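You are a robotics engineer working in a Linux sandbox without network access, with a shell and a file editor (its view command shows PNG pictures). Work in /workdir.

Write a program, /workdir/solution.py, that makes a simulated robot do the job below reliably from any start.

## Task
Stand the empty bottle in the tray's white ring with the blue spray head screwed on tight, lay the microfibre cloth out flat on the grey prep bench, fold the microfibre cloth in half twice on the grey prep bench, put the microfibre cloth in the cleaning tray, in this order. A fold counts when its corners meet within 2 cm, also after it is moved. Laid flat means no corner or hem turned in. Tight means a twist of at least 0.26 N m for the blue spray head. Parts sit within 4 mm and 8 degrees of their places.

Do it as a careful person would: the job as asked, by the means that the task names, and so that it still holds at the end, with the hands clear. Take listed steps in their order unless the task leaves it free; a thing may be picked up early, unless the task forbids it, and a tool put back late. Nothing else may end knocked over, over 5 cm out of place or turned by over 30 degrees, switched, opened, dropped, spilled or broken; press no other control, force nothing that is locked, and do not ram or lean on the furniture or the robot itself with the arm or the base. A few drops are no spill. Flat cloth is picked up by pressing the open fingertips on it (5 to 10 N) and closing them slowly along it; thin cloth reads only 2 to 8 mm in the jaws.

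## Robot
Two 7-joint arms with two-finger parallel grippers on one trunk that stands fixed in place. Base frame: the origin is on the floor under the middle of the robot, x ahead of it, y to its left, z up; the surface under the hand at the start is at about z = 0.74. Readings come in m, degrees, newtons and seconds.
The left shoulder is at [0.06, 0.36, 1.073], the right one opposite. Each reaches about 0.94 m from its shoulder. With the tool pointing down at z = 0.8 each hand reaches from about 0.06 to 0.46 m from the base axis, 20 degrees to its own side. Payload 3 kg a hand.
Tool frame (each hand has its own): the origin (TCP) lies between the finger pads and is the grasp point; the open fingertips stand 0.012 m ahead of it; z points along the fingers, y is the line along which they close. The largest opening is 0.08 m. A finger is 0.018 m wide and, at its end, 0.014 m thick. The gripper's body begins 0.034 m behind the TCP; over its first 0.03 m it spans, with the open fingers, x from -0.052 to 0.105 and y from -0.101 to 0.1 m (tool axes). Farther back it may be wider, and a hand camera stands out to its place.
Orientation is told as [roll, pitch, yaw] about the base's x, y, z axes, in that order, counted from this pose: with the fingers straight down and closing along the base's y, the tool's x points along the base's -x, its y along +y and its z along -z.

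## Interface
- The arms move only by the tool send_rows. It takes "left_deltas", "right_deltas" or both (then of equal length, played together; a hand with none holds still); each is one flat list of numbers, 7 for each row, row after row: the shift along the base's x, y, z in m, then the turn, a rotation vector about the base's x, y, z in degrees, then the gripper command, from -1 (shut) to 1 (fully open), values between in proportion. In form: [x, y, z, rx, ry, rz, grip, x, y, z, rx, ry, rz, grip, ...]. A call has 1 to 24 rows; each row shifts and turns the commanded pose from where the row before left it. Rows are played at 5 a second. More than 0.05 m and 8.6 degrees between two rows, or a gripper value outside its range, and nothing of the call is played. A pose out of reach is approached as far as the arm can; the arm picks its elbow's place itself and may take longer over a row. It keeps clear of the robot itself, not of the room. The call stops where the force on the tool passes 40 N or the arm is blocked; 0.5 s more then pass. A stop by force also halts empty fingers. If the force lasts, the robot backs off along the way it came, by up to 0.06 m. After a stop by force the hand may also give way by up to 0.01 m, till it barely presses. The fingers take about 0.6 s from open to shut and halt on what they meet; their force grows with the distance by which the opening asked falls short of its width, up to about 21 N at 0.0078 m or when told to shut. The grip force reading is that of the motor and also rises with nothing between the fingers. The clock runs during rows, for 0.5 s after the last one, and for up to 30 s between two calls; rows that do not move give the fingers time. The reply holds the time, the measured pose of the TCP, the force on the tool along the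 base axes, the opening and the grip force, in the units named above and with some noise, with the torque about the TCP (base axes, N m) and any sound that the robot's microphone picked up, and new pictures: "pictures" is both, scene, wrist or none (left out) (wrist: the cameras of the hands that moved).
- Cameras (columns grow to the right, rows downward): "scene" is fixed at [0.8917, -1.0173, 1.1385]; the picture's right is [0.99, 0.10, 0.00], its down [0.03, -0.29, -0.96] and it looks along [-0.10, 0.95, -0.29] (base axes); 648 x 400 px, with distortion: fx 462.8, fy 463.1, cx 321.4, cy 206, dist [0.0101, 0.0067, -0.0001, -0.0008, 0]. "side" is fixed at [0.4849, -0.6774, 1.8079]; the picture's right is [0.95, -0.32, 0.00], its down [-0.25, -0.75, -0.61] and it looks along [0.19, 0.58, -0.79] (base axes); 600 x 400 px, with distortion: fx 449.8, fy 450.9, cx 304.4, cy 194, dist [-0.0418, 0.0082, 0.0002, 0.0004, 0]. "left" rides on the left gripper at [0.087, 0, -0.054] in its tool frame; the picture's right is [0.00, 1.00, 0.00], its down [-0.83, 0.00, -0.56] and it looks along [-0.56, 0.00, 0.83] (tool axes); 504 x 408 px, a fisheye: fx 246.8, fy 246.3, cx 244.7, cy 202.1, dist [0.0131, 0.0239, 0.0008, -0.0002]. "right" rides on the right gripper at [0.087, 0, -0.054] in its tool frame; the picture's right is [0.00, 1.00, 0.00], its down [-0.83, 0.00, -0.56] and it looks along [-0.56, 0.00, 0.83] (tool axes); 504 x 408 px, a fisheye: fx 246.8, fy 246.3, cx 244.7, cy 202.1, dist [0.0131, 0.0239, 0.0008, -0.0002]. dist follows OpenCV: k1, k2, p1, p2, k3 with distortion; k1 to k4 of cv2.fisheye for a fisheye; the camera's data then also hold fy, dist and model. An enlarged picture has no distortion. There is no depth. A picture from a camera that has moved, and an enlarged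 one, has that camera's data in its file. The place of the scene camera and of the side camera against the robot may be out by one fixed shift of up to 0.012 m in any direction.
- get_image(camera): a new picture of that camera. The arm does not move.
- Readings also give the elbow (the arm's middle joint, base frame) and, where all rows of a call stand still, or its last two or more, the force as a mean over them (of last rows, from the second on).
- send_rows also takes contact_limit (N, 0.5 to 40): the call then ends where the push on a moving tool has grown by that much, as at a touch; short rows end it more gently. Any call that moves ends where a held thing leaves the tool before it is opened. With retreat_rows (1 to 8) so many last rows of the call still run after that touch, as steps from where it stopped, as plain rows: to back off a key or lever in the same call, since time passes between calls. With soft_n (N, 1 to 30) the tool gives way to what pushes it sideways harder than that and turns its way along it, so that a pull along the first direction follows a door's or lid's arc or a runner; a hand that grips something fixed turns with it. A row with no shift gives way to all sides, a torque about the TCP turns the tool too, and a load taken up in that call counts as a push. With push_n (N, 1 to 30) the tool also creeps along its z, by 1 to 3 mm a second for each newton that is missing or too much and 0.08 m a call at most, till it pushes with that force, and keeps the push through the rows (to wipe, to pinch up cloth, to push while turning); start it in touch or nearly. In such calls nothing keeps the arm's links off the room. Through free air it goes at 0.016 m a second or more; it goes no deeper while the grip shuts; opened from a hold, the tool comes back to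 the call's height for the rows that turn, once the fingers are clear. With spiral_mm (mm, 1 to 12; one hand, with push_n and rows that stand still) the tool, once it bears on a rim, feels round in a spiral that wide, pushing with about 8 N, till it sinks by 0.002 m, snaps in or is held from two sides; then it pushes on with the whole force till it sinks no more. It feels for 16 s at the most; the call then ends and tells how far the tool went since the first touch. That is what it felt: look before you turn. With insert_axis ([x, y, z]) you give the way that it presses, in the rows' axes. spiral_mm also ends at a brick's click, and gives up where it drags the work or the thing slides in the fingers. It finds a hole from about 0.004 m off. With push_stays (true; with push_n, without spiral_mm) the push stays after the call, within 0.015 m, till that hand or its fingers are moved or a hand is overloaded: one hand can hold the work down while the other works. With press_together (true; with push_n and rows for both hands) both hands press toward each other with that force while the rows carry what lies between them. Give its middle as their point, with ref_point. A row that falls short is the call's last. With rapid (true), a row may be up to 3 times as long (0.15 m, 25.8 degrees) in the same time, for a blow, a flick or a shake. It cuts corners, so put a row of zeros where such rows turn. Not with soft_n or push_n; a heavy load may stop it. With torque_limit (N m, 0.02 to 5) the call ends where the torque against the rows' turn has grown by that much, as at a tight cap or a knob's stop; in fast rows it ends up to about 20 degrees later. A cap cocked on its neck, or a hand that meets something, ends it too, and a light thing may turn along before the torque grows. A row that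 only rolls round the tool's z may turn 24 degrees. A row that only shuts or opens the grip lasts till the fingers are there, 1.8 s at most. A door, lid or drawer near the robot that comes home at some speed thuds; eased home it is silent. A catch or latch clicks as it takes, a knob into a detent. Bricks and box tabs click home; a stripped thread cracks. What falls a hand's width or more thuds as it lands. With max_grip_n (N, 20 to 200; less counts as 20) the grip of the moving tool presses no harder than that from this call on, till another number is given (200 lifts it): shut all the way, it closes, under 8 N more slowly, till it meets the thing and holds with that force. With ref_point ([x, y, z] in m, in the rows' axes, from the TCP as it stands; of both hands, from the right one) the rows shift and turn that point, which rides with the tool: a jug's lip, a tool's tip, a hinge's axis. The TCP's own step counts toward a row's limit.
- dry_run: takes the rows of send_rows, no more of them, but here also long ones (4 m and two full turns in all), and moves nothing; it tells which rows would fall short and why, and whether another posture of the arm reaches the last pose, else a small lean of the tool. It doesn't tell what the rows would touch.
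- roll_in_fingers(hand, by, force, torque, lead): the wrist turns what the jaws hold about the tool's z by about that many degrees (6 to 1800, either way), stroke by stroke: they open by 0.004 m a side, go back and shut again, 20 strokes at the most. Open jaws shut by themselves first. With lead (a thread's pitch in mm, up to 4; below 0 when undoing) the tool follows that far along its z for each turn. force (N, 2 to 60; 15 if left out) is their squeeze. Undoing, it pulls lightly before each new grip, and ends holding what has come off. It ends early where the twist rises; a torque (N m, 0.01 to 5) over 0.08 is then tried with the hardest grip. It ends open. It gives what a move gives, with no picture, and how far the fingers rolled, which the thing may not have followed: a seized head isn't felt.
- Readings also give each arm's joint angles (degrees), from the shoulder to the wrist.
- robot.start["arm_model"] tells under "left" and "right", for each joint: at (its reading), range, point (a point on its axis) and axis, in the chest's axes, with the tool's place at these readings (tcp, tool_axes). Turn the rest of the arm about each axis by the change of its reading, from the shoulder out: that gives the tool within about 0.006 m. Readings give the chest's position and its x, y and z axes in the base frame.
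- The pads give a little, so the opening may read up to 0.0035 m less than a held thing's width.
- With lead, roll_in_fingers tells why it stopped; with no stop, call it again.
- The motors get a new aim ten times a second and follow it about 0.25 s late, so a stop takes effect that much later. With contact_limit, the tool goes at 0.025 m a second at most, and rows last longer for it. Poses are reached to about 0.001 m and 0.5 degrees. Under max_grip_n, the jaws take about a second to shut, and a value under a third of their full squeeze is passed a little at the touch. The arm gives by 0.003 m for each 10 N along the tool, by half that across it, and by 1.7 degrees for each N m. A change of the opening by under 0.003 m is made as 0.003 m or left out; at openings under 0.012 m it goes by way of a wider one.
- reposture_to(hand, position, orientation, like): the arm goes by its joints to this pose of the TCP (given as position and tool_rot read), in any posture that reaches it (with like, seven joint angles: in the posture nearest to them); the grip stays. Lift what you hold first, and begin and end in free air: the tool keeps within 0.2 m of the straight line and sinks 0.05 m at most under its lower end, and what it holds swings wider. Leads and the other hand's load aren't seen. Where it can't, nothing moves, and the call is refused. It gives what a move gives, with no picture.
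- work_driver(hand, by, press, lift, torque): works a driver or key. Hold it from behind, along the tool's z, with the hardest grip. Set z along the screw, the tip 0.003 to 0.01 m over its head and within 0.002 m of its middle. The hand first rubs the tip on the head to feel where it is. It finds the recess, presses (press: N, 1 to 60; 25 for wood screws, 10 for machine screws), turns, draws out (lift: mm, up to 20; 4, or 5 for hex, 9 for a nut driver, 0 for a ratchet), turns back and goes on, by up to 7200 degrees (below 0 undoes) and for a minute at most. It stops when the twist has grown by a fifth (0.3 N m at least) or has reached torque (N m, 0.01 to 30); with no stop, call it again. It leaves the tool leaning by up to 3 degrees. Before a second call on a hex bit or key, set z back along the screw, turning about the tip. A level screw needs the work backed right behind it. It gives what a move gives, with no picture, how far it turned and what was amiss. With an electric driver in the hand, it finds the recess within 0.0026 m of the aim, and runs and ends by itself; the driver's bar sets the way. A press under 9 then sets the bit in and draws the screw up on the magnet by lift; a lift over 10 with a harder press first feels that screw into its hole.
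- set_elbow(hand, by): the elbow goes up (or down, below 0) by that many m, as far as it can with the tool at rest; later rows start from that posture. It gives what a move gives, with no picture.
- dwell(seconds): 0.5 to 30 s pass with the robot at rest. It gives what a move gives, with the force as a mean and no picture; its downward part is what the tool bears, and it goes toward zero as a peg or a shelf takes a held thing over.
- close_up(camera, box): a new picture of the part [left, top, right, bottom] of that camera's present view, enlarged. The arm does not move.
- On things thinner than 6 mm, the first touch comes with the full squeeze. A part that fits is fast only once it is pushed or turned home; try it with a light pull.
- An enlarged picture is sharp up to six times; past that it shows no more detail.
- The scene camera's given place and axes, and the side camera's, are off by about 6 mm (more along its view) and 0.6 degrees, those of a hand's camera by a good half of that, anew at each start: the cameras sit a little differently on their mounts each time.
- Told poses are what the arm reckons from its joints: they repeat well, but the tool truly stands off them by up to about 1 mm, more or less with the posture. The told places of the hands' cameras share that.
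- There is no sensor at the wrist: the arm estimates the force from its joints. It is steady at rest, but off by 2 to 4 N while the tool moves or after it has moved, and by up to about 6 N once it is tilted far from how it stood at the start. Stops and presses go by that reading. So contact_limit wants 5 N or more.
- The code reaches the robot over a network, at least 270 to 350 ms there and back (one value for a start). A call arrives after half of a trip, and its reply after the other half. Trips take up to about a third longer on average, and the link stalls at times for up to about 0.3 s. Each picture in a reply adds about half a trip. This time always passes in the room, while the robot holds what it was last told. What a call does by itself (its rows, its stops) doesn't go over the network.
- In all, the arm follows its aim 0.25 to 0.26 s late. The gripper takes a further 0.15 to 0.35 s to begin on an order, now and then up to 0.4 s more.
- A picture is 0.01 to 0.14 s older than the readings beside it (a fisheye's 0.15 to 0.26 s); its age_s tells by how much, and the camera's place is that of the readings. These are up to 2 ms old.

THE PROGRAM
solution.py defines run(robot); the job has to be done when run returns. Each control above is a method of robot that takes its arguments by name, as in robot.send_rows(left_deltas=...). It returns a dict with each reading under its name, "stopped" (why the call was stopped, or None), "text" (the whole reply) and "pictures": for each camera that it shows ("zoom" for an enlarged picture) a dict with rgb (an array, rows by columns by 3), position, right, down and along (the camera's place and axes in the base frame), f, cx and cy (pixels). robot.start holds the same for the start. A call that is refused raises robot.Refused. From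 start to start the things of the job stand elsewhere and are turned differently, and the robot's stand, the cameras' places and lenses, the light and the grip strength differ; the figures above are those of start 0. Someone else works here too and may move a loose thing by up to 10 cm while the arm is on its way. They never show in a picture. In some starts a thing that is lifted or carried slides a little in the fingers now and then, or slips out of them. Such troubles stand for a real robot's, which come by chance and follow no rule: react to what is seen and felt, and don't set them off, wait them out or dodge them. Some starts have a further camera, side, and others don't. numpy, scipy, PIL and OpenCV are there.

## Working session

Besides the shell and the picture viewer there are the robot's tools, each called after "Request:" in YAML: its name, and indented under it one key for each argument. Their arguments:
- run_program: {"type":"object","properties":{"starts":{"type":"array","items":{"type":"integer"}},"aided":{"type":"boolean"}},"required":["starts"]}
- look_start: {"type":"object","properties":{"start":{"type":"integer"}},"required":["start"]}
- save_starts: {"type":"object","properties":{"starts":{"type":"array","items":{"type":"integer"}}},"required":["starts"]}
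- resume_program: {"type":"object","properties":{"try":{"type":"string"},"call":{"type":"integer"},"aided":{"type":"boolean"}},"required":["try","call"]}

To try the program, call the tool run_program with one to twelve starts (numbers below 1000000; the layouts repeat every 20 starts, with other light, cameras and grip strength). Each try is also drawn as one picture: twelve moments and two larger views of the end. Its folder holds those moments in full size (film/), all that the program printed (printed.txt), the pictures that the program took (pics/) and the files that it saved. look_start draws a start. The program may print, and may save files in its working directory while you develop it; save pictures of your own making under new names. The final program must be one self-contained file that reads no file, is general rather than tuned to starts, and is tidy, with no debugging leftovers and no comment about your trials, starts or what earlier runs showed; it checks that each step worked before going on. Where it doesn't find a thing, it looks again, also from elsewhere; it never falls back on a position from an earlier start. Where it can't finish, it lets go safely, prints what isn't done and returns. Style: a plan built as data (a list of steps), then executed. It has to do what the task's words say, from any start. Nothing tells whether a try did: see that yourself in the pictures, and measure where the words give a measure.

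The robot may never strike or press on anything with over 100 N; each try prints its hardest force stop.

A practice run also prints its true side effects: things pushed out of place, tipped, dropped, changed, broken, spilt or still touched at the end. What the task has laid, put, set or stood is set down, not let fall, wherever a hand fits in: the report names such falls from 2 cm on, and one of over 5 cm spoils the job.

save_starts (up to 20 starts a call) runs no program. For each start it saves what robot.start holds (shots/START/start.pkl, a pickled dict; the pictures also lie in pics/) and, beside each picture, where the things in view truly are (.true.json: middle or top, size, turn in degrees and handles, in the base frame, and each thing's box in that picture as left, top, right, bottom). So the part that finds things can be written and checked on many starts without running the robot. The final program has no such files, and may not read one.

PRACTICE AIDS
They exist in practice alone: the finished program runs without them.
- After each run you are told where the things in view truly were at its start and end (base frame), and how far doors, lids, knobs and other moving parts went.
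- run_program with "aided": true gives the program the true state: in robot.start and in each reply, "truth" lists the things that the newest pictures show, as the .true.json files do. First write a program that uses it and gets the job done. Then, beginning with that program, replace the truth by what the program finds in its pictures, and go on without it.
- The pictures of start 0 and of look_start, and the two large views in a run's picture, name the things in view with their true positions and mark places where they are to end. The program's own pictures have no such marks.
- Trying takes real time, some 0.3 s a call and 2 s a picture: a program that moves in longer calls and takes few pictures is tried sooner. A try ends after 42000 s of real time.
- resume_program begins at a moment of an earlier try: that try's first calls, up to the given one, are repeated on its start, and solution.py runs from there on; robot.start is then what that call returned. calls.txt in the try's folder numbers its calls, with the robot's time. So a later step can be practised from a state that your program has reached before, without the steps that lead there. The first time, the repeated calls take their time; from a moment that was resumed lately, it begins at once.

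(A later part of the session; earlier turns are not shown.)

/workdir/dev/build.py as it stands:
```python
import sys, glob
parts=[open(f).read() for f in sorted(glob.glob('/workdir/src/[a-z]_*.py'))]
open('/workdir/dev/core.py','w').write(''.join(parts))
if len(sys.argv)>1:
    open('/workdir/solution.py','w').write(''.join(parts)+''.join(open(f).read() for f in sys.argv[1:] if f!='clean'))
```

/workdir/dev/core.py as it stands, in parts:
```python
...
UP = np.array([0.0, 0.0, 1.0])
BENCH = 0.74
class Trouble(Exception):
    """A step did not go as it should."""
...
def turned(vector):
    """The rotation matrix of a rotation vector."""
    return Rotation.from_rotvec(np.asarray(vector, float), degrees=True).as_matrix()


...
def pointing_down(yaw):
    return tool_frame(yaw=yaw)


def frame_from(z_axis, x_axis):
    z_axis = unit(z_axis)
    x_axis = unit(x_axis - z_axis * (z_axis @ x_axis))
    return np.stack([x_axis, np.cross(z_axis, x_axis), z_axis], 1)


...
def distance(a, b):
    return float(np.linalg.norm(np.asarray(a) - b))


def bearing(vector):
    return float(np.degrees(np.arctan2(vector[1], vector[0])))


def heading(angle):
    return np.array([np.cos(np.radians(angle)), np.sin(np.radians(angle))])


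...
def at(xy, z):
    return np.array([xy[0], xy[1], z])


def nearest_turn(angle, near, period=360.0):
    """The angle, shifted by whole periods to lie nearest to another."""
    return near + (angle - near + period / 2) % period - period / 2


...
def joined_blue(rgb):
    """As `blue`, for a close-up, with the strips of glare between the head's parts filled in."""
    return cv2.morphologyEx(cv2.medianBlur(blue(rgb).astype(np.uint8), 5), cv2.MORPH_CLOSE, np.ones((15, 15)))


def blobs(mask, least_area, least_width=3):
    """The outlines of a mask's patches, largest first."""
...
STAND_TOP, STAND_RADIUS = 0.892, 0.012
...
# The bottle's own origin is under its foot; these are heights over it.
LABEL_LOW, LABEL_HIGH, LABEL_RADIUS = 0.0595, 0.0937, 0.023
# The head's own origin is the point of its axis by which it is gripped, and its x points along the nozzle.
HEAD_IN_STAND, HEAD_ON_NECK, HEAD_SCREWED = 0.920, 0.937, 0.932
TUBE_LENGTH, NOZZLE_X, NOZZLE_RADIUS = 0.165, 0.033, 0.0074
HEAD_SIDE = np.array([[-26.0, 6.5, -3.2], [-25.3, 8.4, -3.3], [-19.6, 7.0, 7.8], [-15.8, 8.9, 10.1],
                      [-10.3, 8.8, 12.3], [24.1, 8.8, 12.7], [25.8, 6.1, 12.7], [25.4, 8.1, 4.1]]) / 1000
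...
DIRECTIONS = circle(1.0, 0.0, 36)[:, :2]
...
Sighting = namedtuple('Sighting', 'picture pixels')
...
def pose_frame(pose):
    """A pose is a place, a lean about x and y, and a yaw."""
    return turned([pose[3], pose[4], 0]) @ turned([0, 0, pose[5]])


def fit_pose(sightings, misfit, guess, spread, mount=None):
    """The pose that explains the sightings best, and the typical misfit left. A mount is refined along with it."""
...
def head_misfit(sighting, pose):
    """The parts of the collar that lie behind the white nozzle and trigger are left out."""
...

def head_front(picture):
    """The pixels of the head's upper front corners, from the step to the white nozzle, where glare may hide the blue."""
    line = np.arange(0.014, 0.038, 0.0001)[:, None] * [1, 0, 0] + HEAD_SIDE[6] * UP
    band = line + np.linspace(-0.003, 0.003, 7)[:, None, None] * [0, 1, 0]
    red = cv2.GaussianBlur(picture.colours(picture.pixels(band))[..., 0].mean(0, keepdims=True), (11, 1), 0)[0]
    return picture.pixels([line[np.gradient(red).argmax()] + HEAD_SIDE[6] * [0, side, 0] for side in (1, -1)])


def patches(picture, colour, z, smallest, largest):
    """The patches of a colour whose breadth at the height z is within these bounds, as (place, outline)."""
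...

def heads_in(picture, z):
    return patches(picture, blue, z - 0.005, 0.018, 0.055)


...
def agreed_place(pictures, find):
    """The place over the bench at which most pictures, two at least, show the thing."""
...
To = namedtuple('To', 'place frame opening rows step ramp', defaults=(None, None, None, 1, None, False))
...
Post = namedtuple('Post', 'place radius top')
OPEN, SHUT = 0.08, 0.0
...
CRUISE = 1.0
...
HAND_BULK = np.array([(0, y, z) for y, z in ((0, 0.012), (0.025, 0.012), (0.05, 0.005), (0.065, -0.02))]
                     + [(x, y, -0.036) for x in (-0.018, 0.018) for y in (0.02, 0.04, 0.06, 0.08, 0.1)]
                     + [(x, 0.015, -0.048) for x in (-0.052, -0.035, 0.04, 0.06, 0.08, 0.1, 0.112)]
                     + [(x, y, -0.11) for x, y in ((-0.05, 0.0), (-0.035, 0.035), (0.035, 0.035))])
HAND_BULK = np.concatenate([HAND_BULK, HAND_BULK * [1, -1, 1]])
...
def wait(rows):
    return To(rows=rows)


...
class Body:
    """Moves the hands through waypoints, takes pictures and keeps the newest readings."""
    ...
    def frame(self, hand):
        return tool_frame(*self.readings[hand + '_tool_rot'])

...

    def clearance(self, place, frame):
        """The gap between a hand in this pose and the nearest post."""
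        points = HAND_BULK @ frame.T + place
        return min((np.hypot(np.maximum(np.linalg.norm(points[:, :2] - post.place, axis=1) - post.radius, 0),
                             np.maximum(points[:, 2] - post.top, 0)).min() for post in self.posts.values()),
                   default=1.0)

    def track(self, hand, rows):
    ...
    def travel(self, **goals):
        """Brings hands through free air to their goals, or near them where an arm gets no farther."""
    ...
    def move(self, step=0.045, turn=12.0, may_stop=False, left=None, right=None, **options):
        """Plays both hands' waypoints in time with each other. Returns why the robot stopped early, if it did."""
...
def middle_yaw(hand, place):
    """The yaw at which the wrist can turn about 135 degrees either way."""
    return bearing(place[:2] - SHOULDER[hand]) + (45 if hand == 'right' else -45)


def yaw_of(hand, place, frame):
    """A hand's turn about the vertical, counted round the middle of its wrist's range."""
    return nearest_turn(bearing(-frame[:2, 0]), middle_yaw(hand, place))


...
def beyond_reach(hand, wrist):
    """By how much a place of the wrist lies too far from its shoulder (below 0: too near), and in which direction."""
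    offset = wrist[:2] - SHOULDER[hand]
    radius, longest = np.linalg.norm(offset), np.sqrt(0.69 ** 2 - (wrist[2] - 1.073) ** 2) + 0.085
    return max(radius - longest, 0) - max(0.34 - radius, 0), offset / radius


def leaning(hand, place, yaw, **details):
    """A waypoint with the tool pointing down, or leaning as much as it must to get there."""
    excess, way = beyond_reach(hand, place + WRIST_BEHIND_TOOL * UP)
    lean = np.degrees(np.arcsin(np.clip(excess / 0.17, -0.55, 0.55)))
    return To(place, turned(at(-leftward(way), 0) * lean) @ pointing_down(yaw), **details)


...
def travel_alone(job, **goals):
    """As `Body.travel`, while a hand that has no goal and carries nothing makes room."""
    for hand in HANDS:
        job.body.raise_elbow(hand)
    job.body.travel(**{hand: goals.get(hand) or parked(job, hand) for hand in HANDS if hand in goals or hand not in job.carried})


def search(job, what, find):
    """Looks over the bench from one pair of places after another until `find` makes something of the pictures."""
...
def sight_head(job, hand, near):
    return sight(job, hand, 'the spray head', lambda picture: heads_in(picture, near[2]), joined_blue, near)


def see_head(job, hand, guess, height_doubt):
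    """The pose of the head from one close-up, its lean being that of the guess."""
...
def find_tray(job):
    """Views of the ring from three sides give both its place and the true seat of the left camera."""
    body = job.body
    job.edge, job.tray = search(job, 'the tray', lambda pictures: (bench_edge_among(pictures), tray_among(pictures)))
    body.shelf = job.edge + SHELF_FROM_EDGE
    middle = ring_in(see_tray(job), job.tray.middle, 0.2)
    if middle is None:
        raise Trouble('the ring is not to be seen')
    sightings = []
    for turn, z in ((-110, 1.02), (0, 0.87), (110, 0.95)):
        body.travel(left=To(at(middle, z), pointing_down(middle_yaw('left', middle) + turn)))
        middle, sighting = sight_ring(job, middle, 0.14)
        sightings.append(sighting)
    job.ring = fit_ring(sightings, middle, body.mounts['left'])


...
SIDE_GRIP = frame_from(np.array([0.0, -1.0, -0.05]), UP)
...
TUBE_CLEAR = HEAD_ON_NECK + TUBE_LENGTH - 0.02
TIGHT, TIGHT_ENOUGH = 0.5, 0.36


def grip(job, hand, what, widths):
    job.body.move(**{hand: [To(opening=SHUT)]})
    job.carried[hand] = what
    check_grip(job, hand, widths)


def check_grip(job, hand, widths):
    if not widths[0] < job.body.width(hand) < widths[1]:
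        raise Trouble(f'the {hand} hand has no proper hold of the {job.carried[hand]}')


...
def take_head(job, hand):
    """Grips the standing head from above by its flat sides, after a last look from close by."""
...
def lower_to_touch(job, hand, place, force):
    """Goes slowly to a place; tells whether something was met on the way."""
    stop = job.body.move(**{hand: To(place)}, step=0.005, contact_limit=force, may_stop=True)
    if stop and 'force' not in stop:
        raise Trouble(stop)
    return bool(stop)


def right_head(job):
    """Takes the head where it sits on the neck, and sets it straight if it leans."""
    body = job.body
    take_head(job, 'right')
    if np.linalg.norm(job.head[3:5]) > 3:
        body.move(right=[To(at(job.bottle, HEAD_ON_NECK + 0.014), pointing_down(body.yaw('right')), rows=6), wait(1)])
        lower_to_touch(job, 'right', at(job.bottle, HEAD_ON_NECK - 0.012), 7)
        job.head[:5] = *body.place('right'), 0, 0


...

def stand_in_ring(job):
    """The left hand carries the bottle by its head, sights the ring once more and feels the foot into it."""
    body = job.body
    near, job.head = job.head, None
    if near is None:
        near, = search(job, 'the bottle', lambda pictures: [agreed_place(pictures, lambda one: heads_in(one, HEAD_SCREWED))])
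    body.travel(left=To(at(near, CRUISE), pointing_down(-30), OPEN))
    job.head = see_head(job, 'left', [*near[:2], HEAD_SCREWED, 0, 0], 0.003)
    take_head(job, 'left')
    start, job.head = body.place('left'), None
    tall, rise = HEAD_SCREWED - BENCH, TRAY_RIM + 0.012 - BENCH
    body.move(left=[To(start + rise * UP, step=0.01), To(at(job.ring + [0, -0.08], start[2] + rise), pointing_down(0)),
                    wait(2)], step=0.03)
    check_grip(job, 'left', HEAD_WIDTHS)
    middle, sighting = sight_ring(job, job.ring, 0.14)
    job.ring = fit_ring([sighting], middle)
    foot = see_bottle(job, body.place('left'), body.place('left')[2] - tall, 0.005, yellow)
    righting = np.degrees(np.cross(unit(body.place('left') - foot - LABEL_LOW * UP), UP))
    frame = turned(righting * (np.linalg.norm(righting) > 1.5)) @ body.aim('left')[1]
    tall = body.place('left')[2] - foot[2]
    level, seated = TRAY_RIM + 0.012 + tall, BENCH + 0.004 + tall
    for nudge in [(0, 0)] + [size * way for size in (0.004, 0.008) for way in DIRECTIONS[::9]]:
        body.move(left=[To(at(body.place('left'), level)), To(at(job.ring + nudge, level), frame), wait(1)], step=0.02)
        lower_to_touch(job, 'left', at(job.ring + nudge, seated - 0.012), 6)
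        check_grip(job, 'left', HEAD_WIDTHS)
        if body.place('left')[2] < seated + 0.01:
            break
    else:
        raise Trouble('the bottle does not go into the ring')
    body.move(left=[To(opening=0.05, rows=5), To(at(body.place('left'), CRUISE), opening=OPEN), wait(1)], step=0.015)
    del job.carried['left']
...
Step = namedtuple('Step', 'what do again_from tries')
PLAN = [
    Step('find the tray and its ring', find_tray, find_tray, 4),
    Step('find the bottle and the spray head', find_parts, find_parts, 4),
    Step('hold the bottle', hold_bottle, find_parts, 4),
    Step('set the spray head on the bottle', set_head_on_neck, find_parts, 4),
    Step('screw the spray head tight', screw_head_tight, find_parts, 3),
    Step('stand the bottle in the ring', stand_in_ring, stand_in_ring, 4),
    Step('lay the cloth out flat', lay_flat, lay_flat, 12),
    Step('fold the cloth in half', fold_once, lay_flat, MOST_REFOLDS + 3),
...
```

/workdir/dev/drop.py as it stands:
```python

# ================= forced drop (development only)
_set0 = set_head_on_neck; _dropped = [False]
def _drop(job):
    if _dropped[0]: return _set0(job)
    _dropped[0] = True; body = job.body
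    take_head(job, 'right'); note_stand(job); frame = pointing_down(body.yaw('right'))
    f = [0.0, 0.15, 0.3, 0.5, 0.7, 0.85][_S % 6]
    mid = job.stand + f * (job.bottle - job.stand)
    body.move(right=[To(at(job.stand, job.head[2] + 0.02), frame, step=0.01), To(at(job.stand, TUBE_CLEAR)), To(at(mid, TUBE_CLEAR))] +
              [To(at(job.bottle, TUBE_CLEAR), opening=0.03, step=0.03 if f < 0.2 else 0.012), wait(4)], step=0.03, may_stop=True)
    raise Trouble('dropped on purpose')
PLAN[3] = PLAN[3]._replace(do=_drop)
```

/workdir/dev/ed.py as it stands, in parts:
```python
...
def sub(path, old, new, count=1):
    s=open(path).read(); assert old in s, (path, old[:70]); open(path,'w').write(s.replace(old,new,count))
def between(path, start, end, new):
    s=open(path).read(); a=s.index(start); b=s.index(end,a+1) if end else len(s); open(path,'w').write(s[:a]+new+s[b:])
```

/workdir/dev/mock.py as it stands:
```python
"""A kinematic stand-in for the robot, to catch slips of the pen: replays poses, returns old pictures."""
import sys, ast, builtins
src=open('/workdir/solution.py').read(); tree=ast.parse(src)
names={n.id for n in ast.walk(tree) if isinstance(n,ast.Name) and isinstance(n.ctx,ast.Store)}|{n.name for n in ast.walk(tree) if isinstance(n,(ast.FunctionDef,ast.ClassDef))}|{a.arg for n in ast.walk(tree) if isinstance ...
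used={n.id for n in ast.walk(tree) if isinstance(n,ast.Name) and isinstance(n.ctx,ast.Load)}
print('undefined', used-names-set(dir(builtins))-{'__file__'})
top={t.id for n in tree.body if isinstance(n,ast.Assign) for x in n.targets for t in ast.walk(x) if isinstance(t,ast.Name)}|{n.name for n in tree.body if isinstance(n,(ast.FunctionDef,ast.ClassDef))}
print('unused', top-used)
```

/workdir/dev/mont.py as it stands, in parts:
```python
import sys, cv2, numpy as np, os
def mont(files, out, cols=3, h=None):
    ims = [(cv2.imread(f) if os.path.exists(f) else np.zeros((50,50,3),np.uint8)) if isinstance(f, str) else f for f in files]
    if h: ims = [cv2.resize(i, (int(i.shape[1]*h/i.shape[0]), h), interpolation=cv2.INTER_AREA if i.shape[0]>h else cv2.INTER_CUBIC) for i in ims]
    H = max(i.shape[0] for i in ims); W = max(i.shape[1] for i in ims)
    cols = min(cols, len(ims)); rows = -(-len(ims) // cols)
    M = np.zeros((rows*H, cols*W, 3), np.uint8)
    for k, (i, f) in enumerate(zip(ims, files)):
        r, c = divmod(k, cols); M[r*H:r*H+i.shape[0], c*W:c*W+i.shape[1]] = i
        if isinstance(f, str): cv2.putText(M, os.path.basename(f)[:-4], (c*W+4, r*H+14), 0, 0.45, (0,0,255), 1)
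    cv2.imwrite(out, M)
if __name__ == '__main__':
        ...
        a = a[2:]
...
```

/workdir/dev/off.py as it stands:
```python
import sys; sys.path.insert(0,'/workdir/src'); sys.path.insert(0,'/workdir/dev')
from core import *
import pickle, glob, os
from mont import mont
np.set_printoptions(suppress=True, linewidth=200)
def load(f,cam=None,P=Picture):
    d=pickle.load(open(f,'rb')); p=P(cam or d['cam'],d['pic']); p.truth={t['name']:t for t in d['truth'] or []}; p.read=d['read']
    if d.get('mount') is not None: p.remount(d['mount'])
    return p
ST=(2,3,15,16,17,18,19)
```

View /workdir/view/m.png

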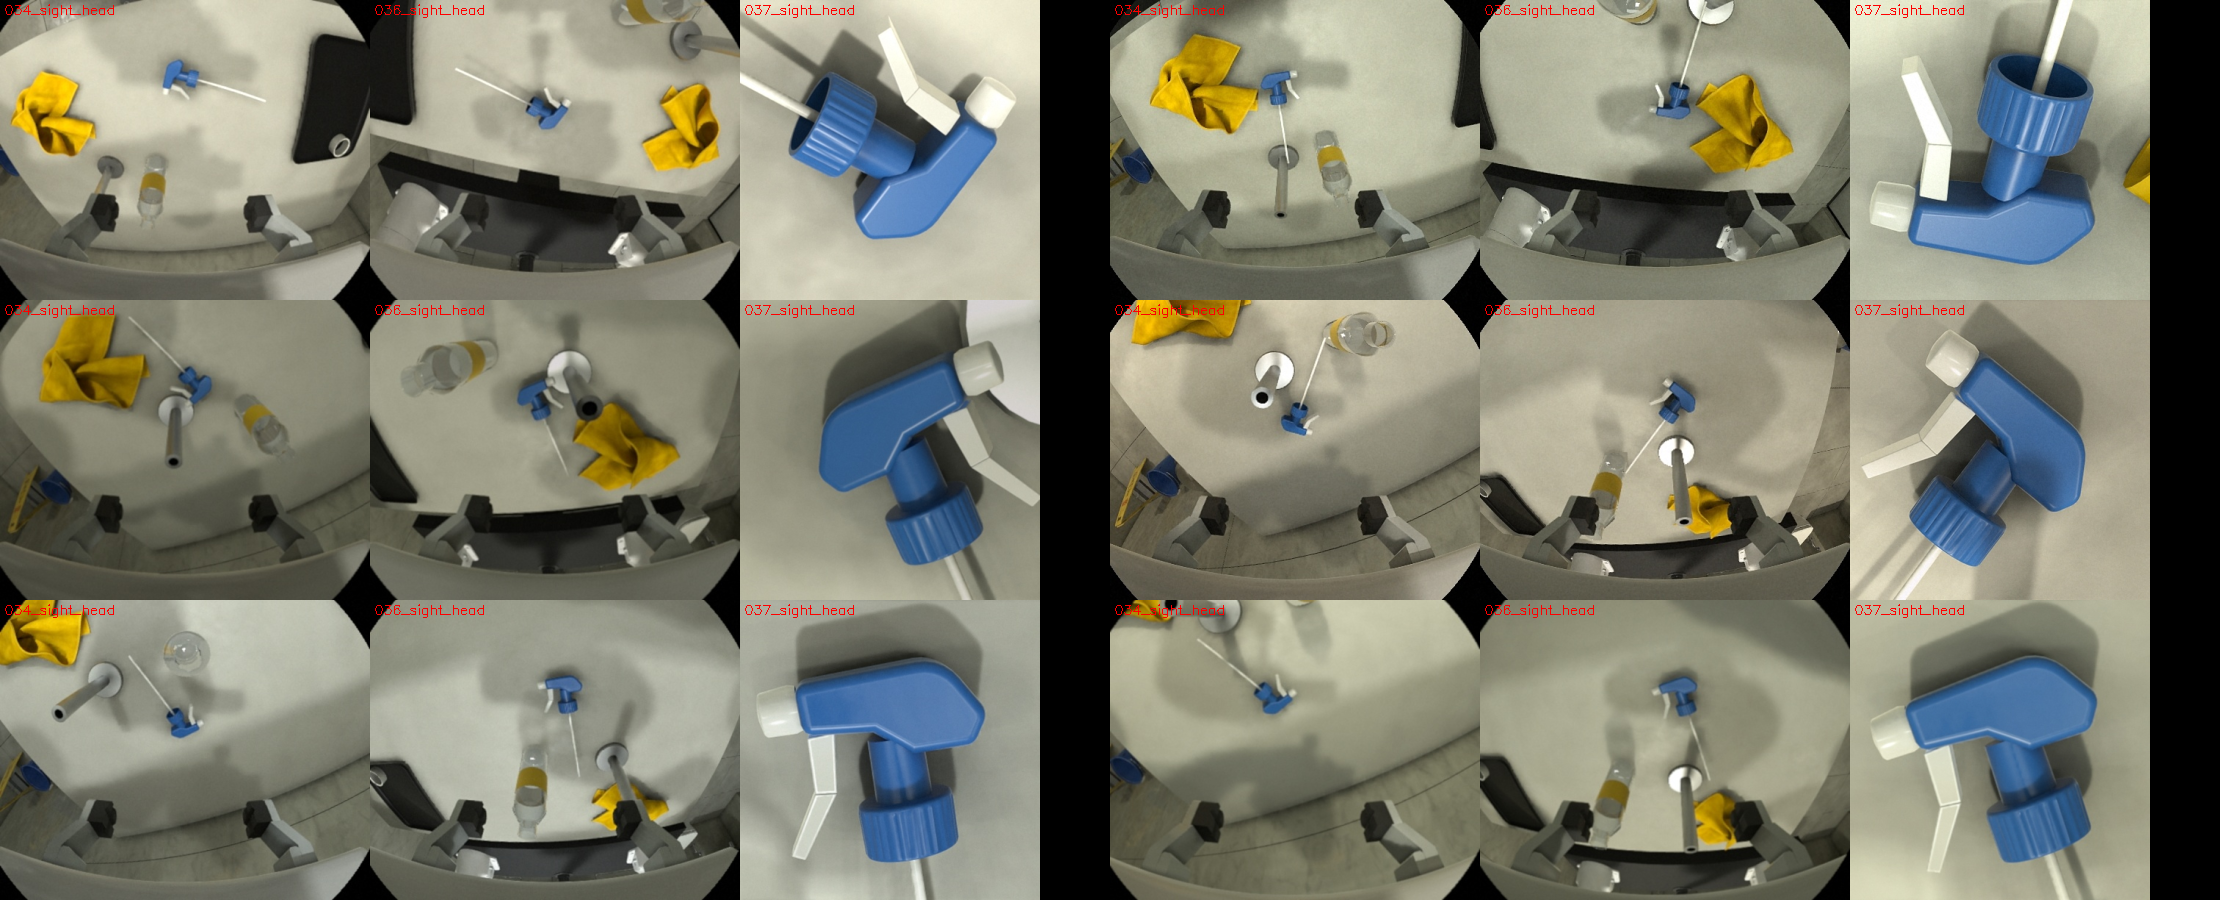

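```bash
cd /workdir && python dev/build.py && cat > /tmp/ly.py <<'E'
import sys; sys.path.insert(0,'/workdir/dev')
from off import *
import time
HEAD_LYING=0.751
def lying(pose, side):
    return np.array([*pose[:3], *(side * 97 * heading(pose[5])), pose[5]])
def fit_lying(sighting, near):
    fits = [(*fit_pose([sighting], lambda seen, pose: head_misfit(seen, lying(pose, side)), [*near[:2], HEAD_LYING, 0, 0, yaw], [0.02, 0.02, 0.002, 0, 0, 40]), side) for side in (1, -1) for yaw in range(0, 360, 60)]
    fits.sort(key=lambda f:f[1])
    pose,lo,side=fits[0]
    other=[f[1] for f in fits if f[2]!=side or abs(nearest_turn(f[0][5]-pose[5],0))>20]
    return lying(pose,side),lo,min(other)
class B: pass
for s in (193,194,195,196,198,199,200):
    g=sorted(glob.glob(f'/workdir/runs/047_start{s}/*sight_head.pkl'))[-6:]
    sr=[load(f) for f in sorted(glob.glob(f'/workdir/runs/047_start{s}/*search.pkl')) if int(os.path.basename(f)[:3])>26]
    print(s,'agreed',agreed_place(sr, lambda p: heads_in(p,HEAD_IN_STAND)+heads_in(p,HEAD_LYING)), len(sr))
    for k in (0,2,4):
        w,c=load(g[k]),load(g[k+1]); T=w.truth
        near=np.array(T['new spray trigger']['centre'])
        place=min((p for p,_ in heads_in(w,HEAD_LYING)),key=lambda p:distance(p[:2],near[:2]))
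        o=blobs(joined_blue(c.rgb),2000,11)[0]
        t=time.time(); pose,lo,oth=fit_lying(Sighting(c,o),place); F=pose_frame(pose)
        cen=np.array(T['blue spray head']['centre'])
        print('  ',(pose[:3]*1000).round(),'tube',round(bearing(-F[:,2])),'lo %.2f other %.2f'%(lo*1e3,oth*1e3),'centre in head',((cen-pose[:3])@F*1000).round(1),'%.1fs'%(time.time()-t))
    b=Body.__new__(Body); b.posts={'s':Post(np.array(T['steel stand']['centre'][:2]),STAND_RADIUS,STAND_TOP),'b':Post(np.array(T['empty spray bottle']['centre'][:2]),0.023,0.905)}
    for d in (0.054,0.065):
      for sg in (1,-1):
        p=pose[:3]-d*F[:,2]; out=[]
        for ln in (0,20,-20):
            fr=frame_from(-F[:,1]*np.sign(F[2,1]),sg*F[:,2]); fr=turned(F[:,0]*ln)@fr
            out.append(round(1000*min(b.clearance(p+h*UP,fr) for h in (0,0.04,0.08,0.12))))
        print('     d',d,'sign',sg,'yaw off',round(yaw_of('right',p,fr)-middle_yaw('right',p)),'clear',out,'reach',round(beyond_reach('right',p+0.21*UP)[0]*1000))
E
python /tmp/ly.py
```

```text
193 agreed [0.40008054 0.05770689 0.746     ] 4
   [398.  44. 752.] tube 71 lo 0.33 other 4.09 centre in head [  5.8  -0.4 -75.3] 0.7s
   [398.  44. 751.] tube 70 lo 0.27 other 3.08 centre in head [  4.4   0.6 -75.8] 0.5s
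   [397.  45. 750.] tube 69 lo 0.70 other 4.39 centre in head [  5.4   1.8 -75.1] 0.5s
     d 0.054 sign 1 yaw off -28 clear [83, 81, 87] reach 0
     d 0.054 sign -1 yaw off 152 clear [83, 81, 87] reach 0
     d 0.065 sign 1 yaw off -28 clear [86, 83, 91] reach 0
     d 0.065 sign -1 yaw off 152 clear [86, 83, 91] reach 0
194 agreed [ 0.41750384 -0.04494979  0.746     ] 4
   [408. -45. 751.] tube -5 lo 0.68 other 3.84 centre in head [  5.3  -1.2 -74.1] 0.6s
   [408. -45. 752.] tube -4 lo 0.14 other 5.04 centre in head [  4.9  -0.2 -74.9] 0.5s
   [408. -44. 751.] tube -5 lo 0.39 other 4.02 centre in head [  5.1  -0.7 -74.9] 0.6s
     d 0.054 sign 1 yaw off -88 clear [47, 28, 61] reach 0
     d 0.054 sign -1 yaw off 92 clear [0, 0, 28] reach 0
     d 0.065 sign 1 yaw off -87 clear [36, 24, 50] reach 0
     d 0.065 sign -1 yaw off 93 clear [0, 0, 17] reach 0
195 agreed [ 0.5579603  -0.08067135  0.746     ] 4
   [565. -78. 754.] tube -166 lo 0.33 other 3.47 centre in head [  6.5   3.9 -73.9] 0.6s
   [564. -77. 751.] tube -164 lo 0.50 other 4.22 centre in head [  5.3   1.3 -73.7] 0.7s
   [565. -76. 751.] tube -165 lo 0.44 other 3.26 centre in head [  6.3   1.  -74.6] 0.7s
     d 0.054 sign 1 yaw off 120 clear [13, 27, 10] reach 0
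     d 0.054 sign -1 yaw off -60 clear [20, 40, 17] reach 0
     d 0.065 sign 1 yaw off 119 clear [21, 36, 17] reach 0
     d 0.065 sign -1 yaw off -61 clear [25, 46, 18] reach 0
196 agreed [ 0.67567865 -0.08378959  0.746     ] 4
   [679. -89. 753.] tube 135 lo 0.12 other 3.28 centre in head [  5.9  -0.7 -74.4] 0.7s
   [677. -91. 750.] tube 133 lo 0.48 other 4.34 centre in head [  6.2   2.  -74.7] 0.7s
   [679. -90. 751.] tube 135 lo 0.44 other 4.15 centre in head [  6.8   0.6 -74.7] 0.6s
     d 0.054 sign 1 yaw off 62 clear [8, 20, 0] reach 0
     d 0.054 sign -1 yaw off -118 clear [0, 20, 0] reach 0
     d 0.065 sign 1 yaw off 61 clear [0, 10, 0] reach 0
     d 0.065 sign -1 yaw off -119 clear [0, 10, 0] reach 0
198 agreed [ 0.68581525 -0.02759362  0.746     ] 4
   [693. -27. 753.] tube -174 lo 0.24 other 4.12 centre in head [  4.2  -1.  -75.4] 0.6s
   [693. -27. 752.] tube -173 lo 0.29 other 2.99 centre in head [  5.5  -0.2 -75.1] 0.6s
   [693. -27. 753.] tube -173 lo 0.25 other 3.31 centre in head [  5.8  -1.3 -74.9] 0.7s
     d 0.054 sign 1 yaw off 112 clear [35, 48, 19] reach 0
     d 0.054 sign -1 yaw off -68 clear [35, 37, 19] reach 0
     d 0.065 sign 1 yaw off 112 clear [24, 38, 12] reach 0
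     d 0.065 sign -1 yaw off -68 clear [24, 38, 12] reach 0
199 agreed [0.7416775  0.03558248 0.746     ] 4
   [746.  37. 752.] tube -162 lo 0.35 other 5.26 centre in head [  3.9  -0.2 -75.2] 0.7s
   [746.  37. 753.] tube -161 lo 0.36 other 2.89 centre in head [  5.6  -1.2 -74.8] 0.9s
   [746.  37. 753.] tube -161 lo 0.21 other 2.84 centre in head [  5.5  -1.2 -74.5] 0.6s
     d 0.054 sign 1 yaw off 124 clear [42, 51, 35] reach 0
     d 0.054 sign -1 yaw off -56 clear [20, 36, 19] reach 0
     d 0.065 sign 1 yaw off 123 clear [35, 43, 30] reach 0
     d 0.065 sign -1 yaw off -57 clear [19, 29, 19] reach 0
200 agreed [0.42607871 0.11710728 0.746     ] 4
   [429. 125. 752.] tube -102 lo 0.33 other 5.10 centre in head [  7.2   0.5 -74.7] 0.9s
   [427. 125. 750.] tube -98 lo 0.71 other 4.08 centre in head [  5.2  -1.7 -74.8] 0.8s
   [429. 125. 752.] tube -101 lo 0.19 other 4.83 centre in head [  6.1   0.4 -74.6] 1.7s
     d 0.054 sign 1 yaw off 164 clear [125, 123, 128] reach 0
     d 0.054 sign -1 yaw off -16 clear [125, 123, 128] reach 0
     d 0.065 sign 1 yaw off 165 clear [123, 122, 126] reach 0
     d 0.065 sign -1 yaw off -15 clear [123, 122, 126] reach 0
```

```bash
cd /workdir && cat dev/ed.py && cp -r src /tmp/src_before_drop && python - <<'E'
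import sys; sys.path.insert(0,'dev')
from ed import *
sub(B, """LABEL_LOW, LABEL_HIGH, LABEL_RADIUS = 0.0595, 0.0937, 0.023
""", """LABEL_LOW, LABEL_HIGH, LABEL_RADIUS, BOTTLE_HEIGHT = 0.0595, 0.0937, 0.023, 0.165
""")
sub(B, """HEAD_IN_STAND, HEAD_ON_NECK, HEAD_SCREWED = 0.920, 0.937, 0.932
""", """HEAD_IN_STAND, HEAD_ON_NECK, HEAD_SCREWED = 0.920, 0.937, 0.932
HEAD_LYING, LYING_LEAN = 0.751, 97
""")
sub(B, '''def head_front(picture):''', '''def fit_lying_head(near, sighting):
    """The pose of the head that has fallen on one of its flat sides."""
    def lying(pose):
        return np.array([*pose[:3], *(pose[3] * heading(pose[5])), pose[5]])

    fits = [fit_pose([sighting], lambda seen, pose: head_misfit(seen, lying(pose)),
                     [*near[:2], HEAD_LYING, lean, 0, yaw], [0.02, 0.02, 0.002, 0, 0, 40])
            for lean in (LYING_LEAN, -LYING_LEAN) for yaw in range(0, 360, 60)]
    pose, left_over = min(fits, key=lambda fit: fit[1])
    if left_over > 0.002:
        raise Trouble('the spray head does not lie on its side')
    return lying(pose)


def head_front(picture):''')
sub(B, '''def heads_in(picture, z):
    return patches(picture, blue, z - 0.005, 0.018, 0.055)
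''', '''def heads_in(picture, *heights):
    return [patch for z in heights for patch in patches(picture, blue, z - 0.005, 0.018, 0.055)]
''')
sub(C, '''    def clearance(self, place, frame):
        """The gap between a hand in this pose and the nearest post."""
        points = HAND_BULK @ frame.T + place
        return min((np.hypot(np.maximum(np.linalg.norm(points[:, :2] - post.place, axis=1) - post.radius, 0),
                             np.maximum(points[:, 2] - post.top, 0)).min() for post in self.posts.values()),
                   default=1.0)
''', '''    def clearance(self, place, frame, *more_posts):
        """The gap between a hand in this pose and the nearest post."""
        points = HAND_BULK @ frame.T + place
        return min((np.hypot(np.maximum(np.linalg.norm(points[:, :2] - post.place, axis=1) - post.radius, 0),
                             np.maximum(points[:, 2] - post.top, 0)).min()
                    for post in (*self.posts.values(), *more_posts)), default=1.0)
''')
sub(D, '''    body = job.body
    head, bottle = search(job, 'the bottle or its head', lambda pictures: (
        agreed_place(pictures, lambda picture: heads_in(picture, HEAD_IN_STAND)), agreed_place(pictures, labels_in)))
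    job.bottle = bottle[:2]
''', '''    body = job.body
    heights = (HEAD_IN_STAND,) if job.stand is None else (HEAD_IN_STAND, HEAD_LYING)
    head, bottle = search(job, 'the bottle or its head', lambda pictures: (
        agreed_place(pictures, lambda picture: heads_in(picture, *heights)), agreed_place(pictures, labels_in)))
    job.bottle = bottle[:2]
    if head[2] < STAND_TOP:
        put_head_back(job, head)
        head = job.stand
''')
sub(D, '''TIGHT, TIGHT_ENOUGH = 0.5, 0.36
''', '''TUBE_GRIP, TUBE_WIDTHS = 0.054, (0.001, 0.008)
TIGHT, TIGHT_ENOUGH = 0.5, 0.36
# Where a thing is tried next when it comes down on the rim of its seat.
NUDGES = [np.zeros(2)] + [size * way for size in (0.004, 0.008) for way in DIRECTIONS[::9]]
''')
sub(D, '''def right_head(job):''', '''def tube_grasp(job, head):
    """The pose in which the right hand takes the lying head by its dip tube, clear of the stand and the bottle."""
    _, side, axis = pose_frame(head).T
    place, bottle = head[:3] - TUBE_GRIP * axis, Post(job.bottle, LABEL_RADIUS, BENCH + BOTTLE_HEIGHT)
    turns = [(abs(yaw_of('right', place, frame) - middle_yaw('right', place)), sense, frame) for sense in (1, -1)
             if job.body.clearance(place, frame := frame_from(-side * side[2], sense * axis), bottle) > 0.008]
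    if not turns or min(turns)[0] > 150:
        raise Trouble('the spray head lies where the hand cannot take it')
    return To(place, min(turns)[2])


def put_head_back(job, near):
    """Takes the fallen head by its dip tube, turns it upright and feels the tube into the stand."""
    body = job.body
    travel_alone(job, right=leaning('right', at(near, CRUISE), middle_yaw('right', near)))
    head = fit_lying_head(*sight_head(job, 'right', near))
    grasp, free = tube_grasp(job, head), To(np.array([0.5, job.stand[1] - 0.1, 1.06]), pointing_down(45))
    level = frame_from(-SIDE_GRIP[:, 2] * [1, 1, 0], UP * (grasp.frame[:, 0] @ pose_frame(head)[:, 2]))
    over = STAND_TOP + TUBE_LENGTH - TUBE_GRIP + 0.012

    def go_down(opening):
        body.travel(right=To(grasp.place + 0.04 * UP, grasp.frame, opening))
        body.move(right=[grasp, wait(1)], step=0.01)

    go_down(0.024)
    grip(job, 'right', 'dip tube', TUBE_WIDTHS)
    body.travel(right=free)
    body.move(right=To(frame=level))
    for nudge in NUDGES:
        body.move(right=[To(at(body.place('right'), over)), To(at(job.stand + nudge, over)), wait(1)], step=0.03)
        check_grip(job, 'right', TUBE_WIDTHS)
        if not lower_to_touch(job, 'right', at(job.stand + nudge, over - 0.03), 7):
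            break
    else:
        body.move(right=free)
        go_down(SHUT)
        del job.carried['right']
        raise Trouble('the dip tube does not go into the stand')
    lower_to_touch(job, 'right', at(job.stand, STAND_TOP + 0.012), 7)
    del job.carried['right']
    back = body.place('right') - 0.1 * level[:, 2]
    body.move(right=[To(opening=0.016, rows=4), To(back, step=0.01), To(free.place), free._replace(opening=OPEN)])


def right_head(job):''')
sub(D, '''def stand_in_ring(job):
    """The left hand carries the bottle by its head, sights the ring once more and feels the foot into it."""
    body = job.body
    near, job.head = job.head, None
    if near is None:
        near, = search(job, 'the bottle', lambda pictures: [agreed_place(pictures, lambda one: heads_in(one, HEAD_SCREWED))])
    body.travel(left=To(at(near, CRUISE), pointing_down(-30), OPEN))
    job.head = see_head(job, 'left', [*near[:2], HEAD_SCREWED, 0, 0], 0.003)
    take_head(job, 'left')
    start, job.head = body.place('left'), None
''', '''def find_whole_bottle(job):
    """The left hand looks down on the head where the bottle was left, or else where a search shows it."""
    def look(near):
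        job.body.travel(left=To(at(near, CRUISE), pointing_down(-30), OPEN))
        job.head = see_head(job, 'left', [*near[:2], HEAD_SCREWED, 0, 0], 0.003)

    job.body.posts.pop('bottle', None)
    try:
        look(job.head)
    except Trouble:
        look(*search(job, 'the bottle', lambda pictures: [
            agreed_place(pictures, lambda picture: heads_in(picture, HEAD_SCREWED))]))


def stand_in_ring(job):
    """The left hand carries the bottle by its head, sights the ring once more and feels the foot into it."""
    body = job.body
    take_head(job, 'left')
    start = body.place('left')
''')
sub(D, """    for nudge in [(0, 0)] + [size * way for size in (0.004, 0.008) for way in DIRECTIONS[::9]]:
""", """    for nudge in NUDGES:
""")
sub(F, """    Step('stand the bottle in the ring', stand_in_ring, stand_in_ring, 4),
""", """    Step('find the bottle again', find_whole_bottle, find_whole_bottle, 3),
    Step('stand the bottle in the ring', stand_in_ring, find_whole_bottle, 4),
""")
E
python dev/build.py && python dev/mock.py
```

```text
A,B,C,D,E_,F=['/workdir/src/'+n for n in ('a_geom.py','b_see.py','c_body.py','d_bottle.py','e_cloth.py','f_plan.py')]
def sub(path, old, new, count=1):
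    s=open(path).read(); assert old in s, (path, old[:70]); open(path,'w').write(s.replace(old,new,count))
def between(path, start, end, new):
    s=open(path).read(); a=s.index(start); b=s.index(end,a+1) if end else len(s); open(path,'w').write(s[:a]+new+s[b:])
undefined set()
unused set()
```

```bash
cd /workdir && python - <<'E'
import sys; sys.path.insert(0,'dev')
from ed import *
between(D,'def tube_grasp','def put_head_back','''def tube_grasp(job, head):
    """The pose in which the right hand takes the lying head by its dip tube, clear of the stand and the bottle."""
    _, side, axis = pose_frame(head).T
    place, bottle = head[:3] - TUBE_GRIP * axis, Post(job.bottle, LABEL_RADIUS, BENCH + BOTTLE_HEIGHT)

    def wrist_turn(frame):
        return abs(yaw_of('right', place, frame) - middle_yaw('right', place))

    for frame in sorted((frame_from(-side * side[2], way) for way in (axis, -axis)), key=wrist_turn):
        if wrist_turn(frame) < 150 and job.body.clearance(place, frame, bottle) > 0.008:
            return To(place, frame)
    raise Trouble('the spray head lies where the hand cannot take it')


''')
sub(D,"frame_from(-SIDE_GRIP[:, 2] * [1, 1, 0], UP * (","frame_from([0, 1, 0], UP * (")
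E
cat > dev/drop_end.py <<'E'
class _End(BaseException): pass
def _stop(job): print('on neck', job.body.readings['time']); raise _End
PLAN[4] = PLAN[4]._replace(do=_stop)
_run1 = run
def run(robot):
    try: _run1(robot)
    except _End: pass
E
python dev/build.py dev/hook.py dev/drop.py dev/drop_end.py && python dev/mock.py
```

```text
undefined set()
unused set()
```

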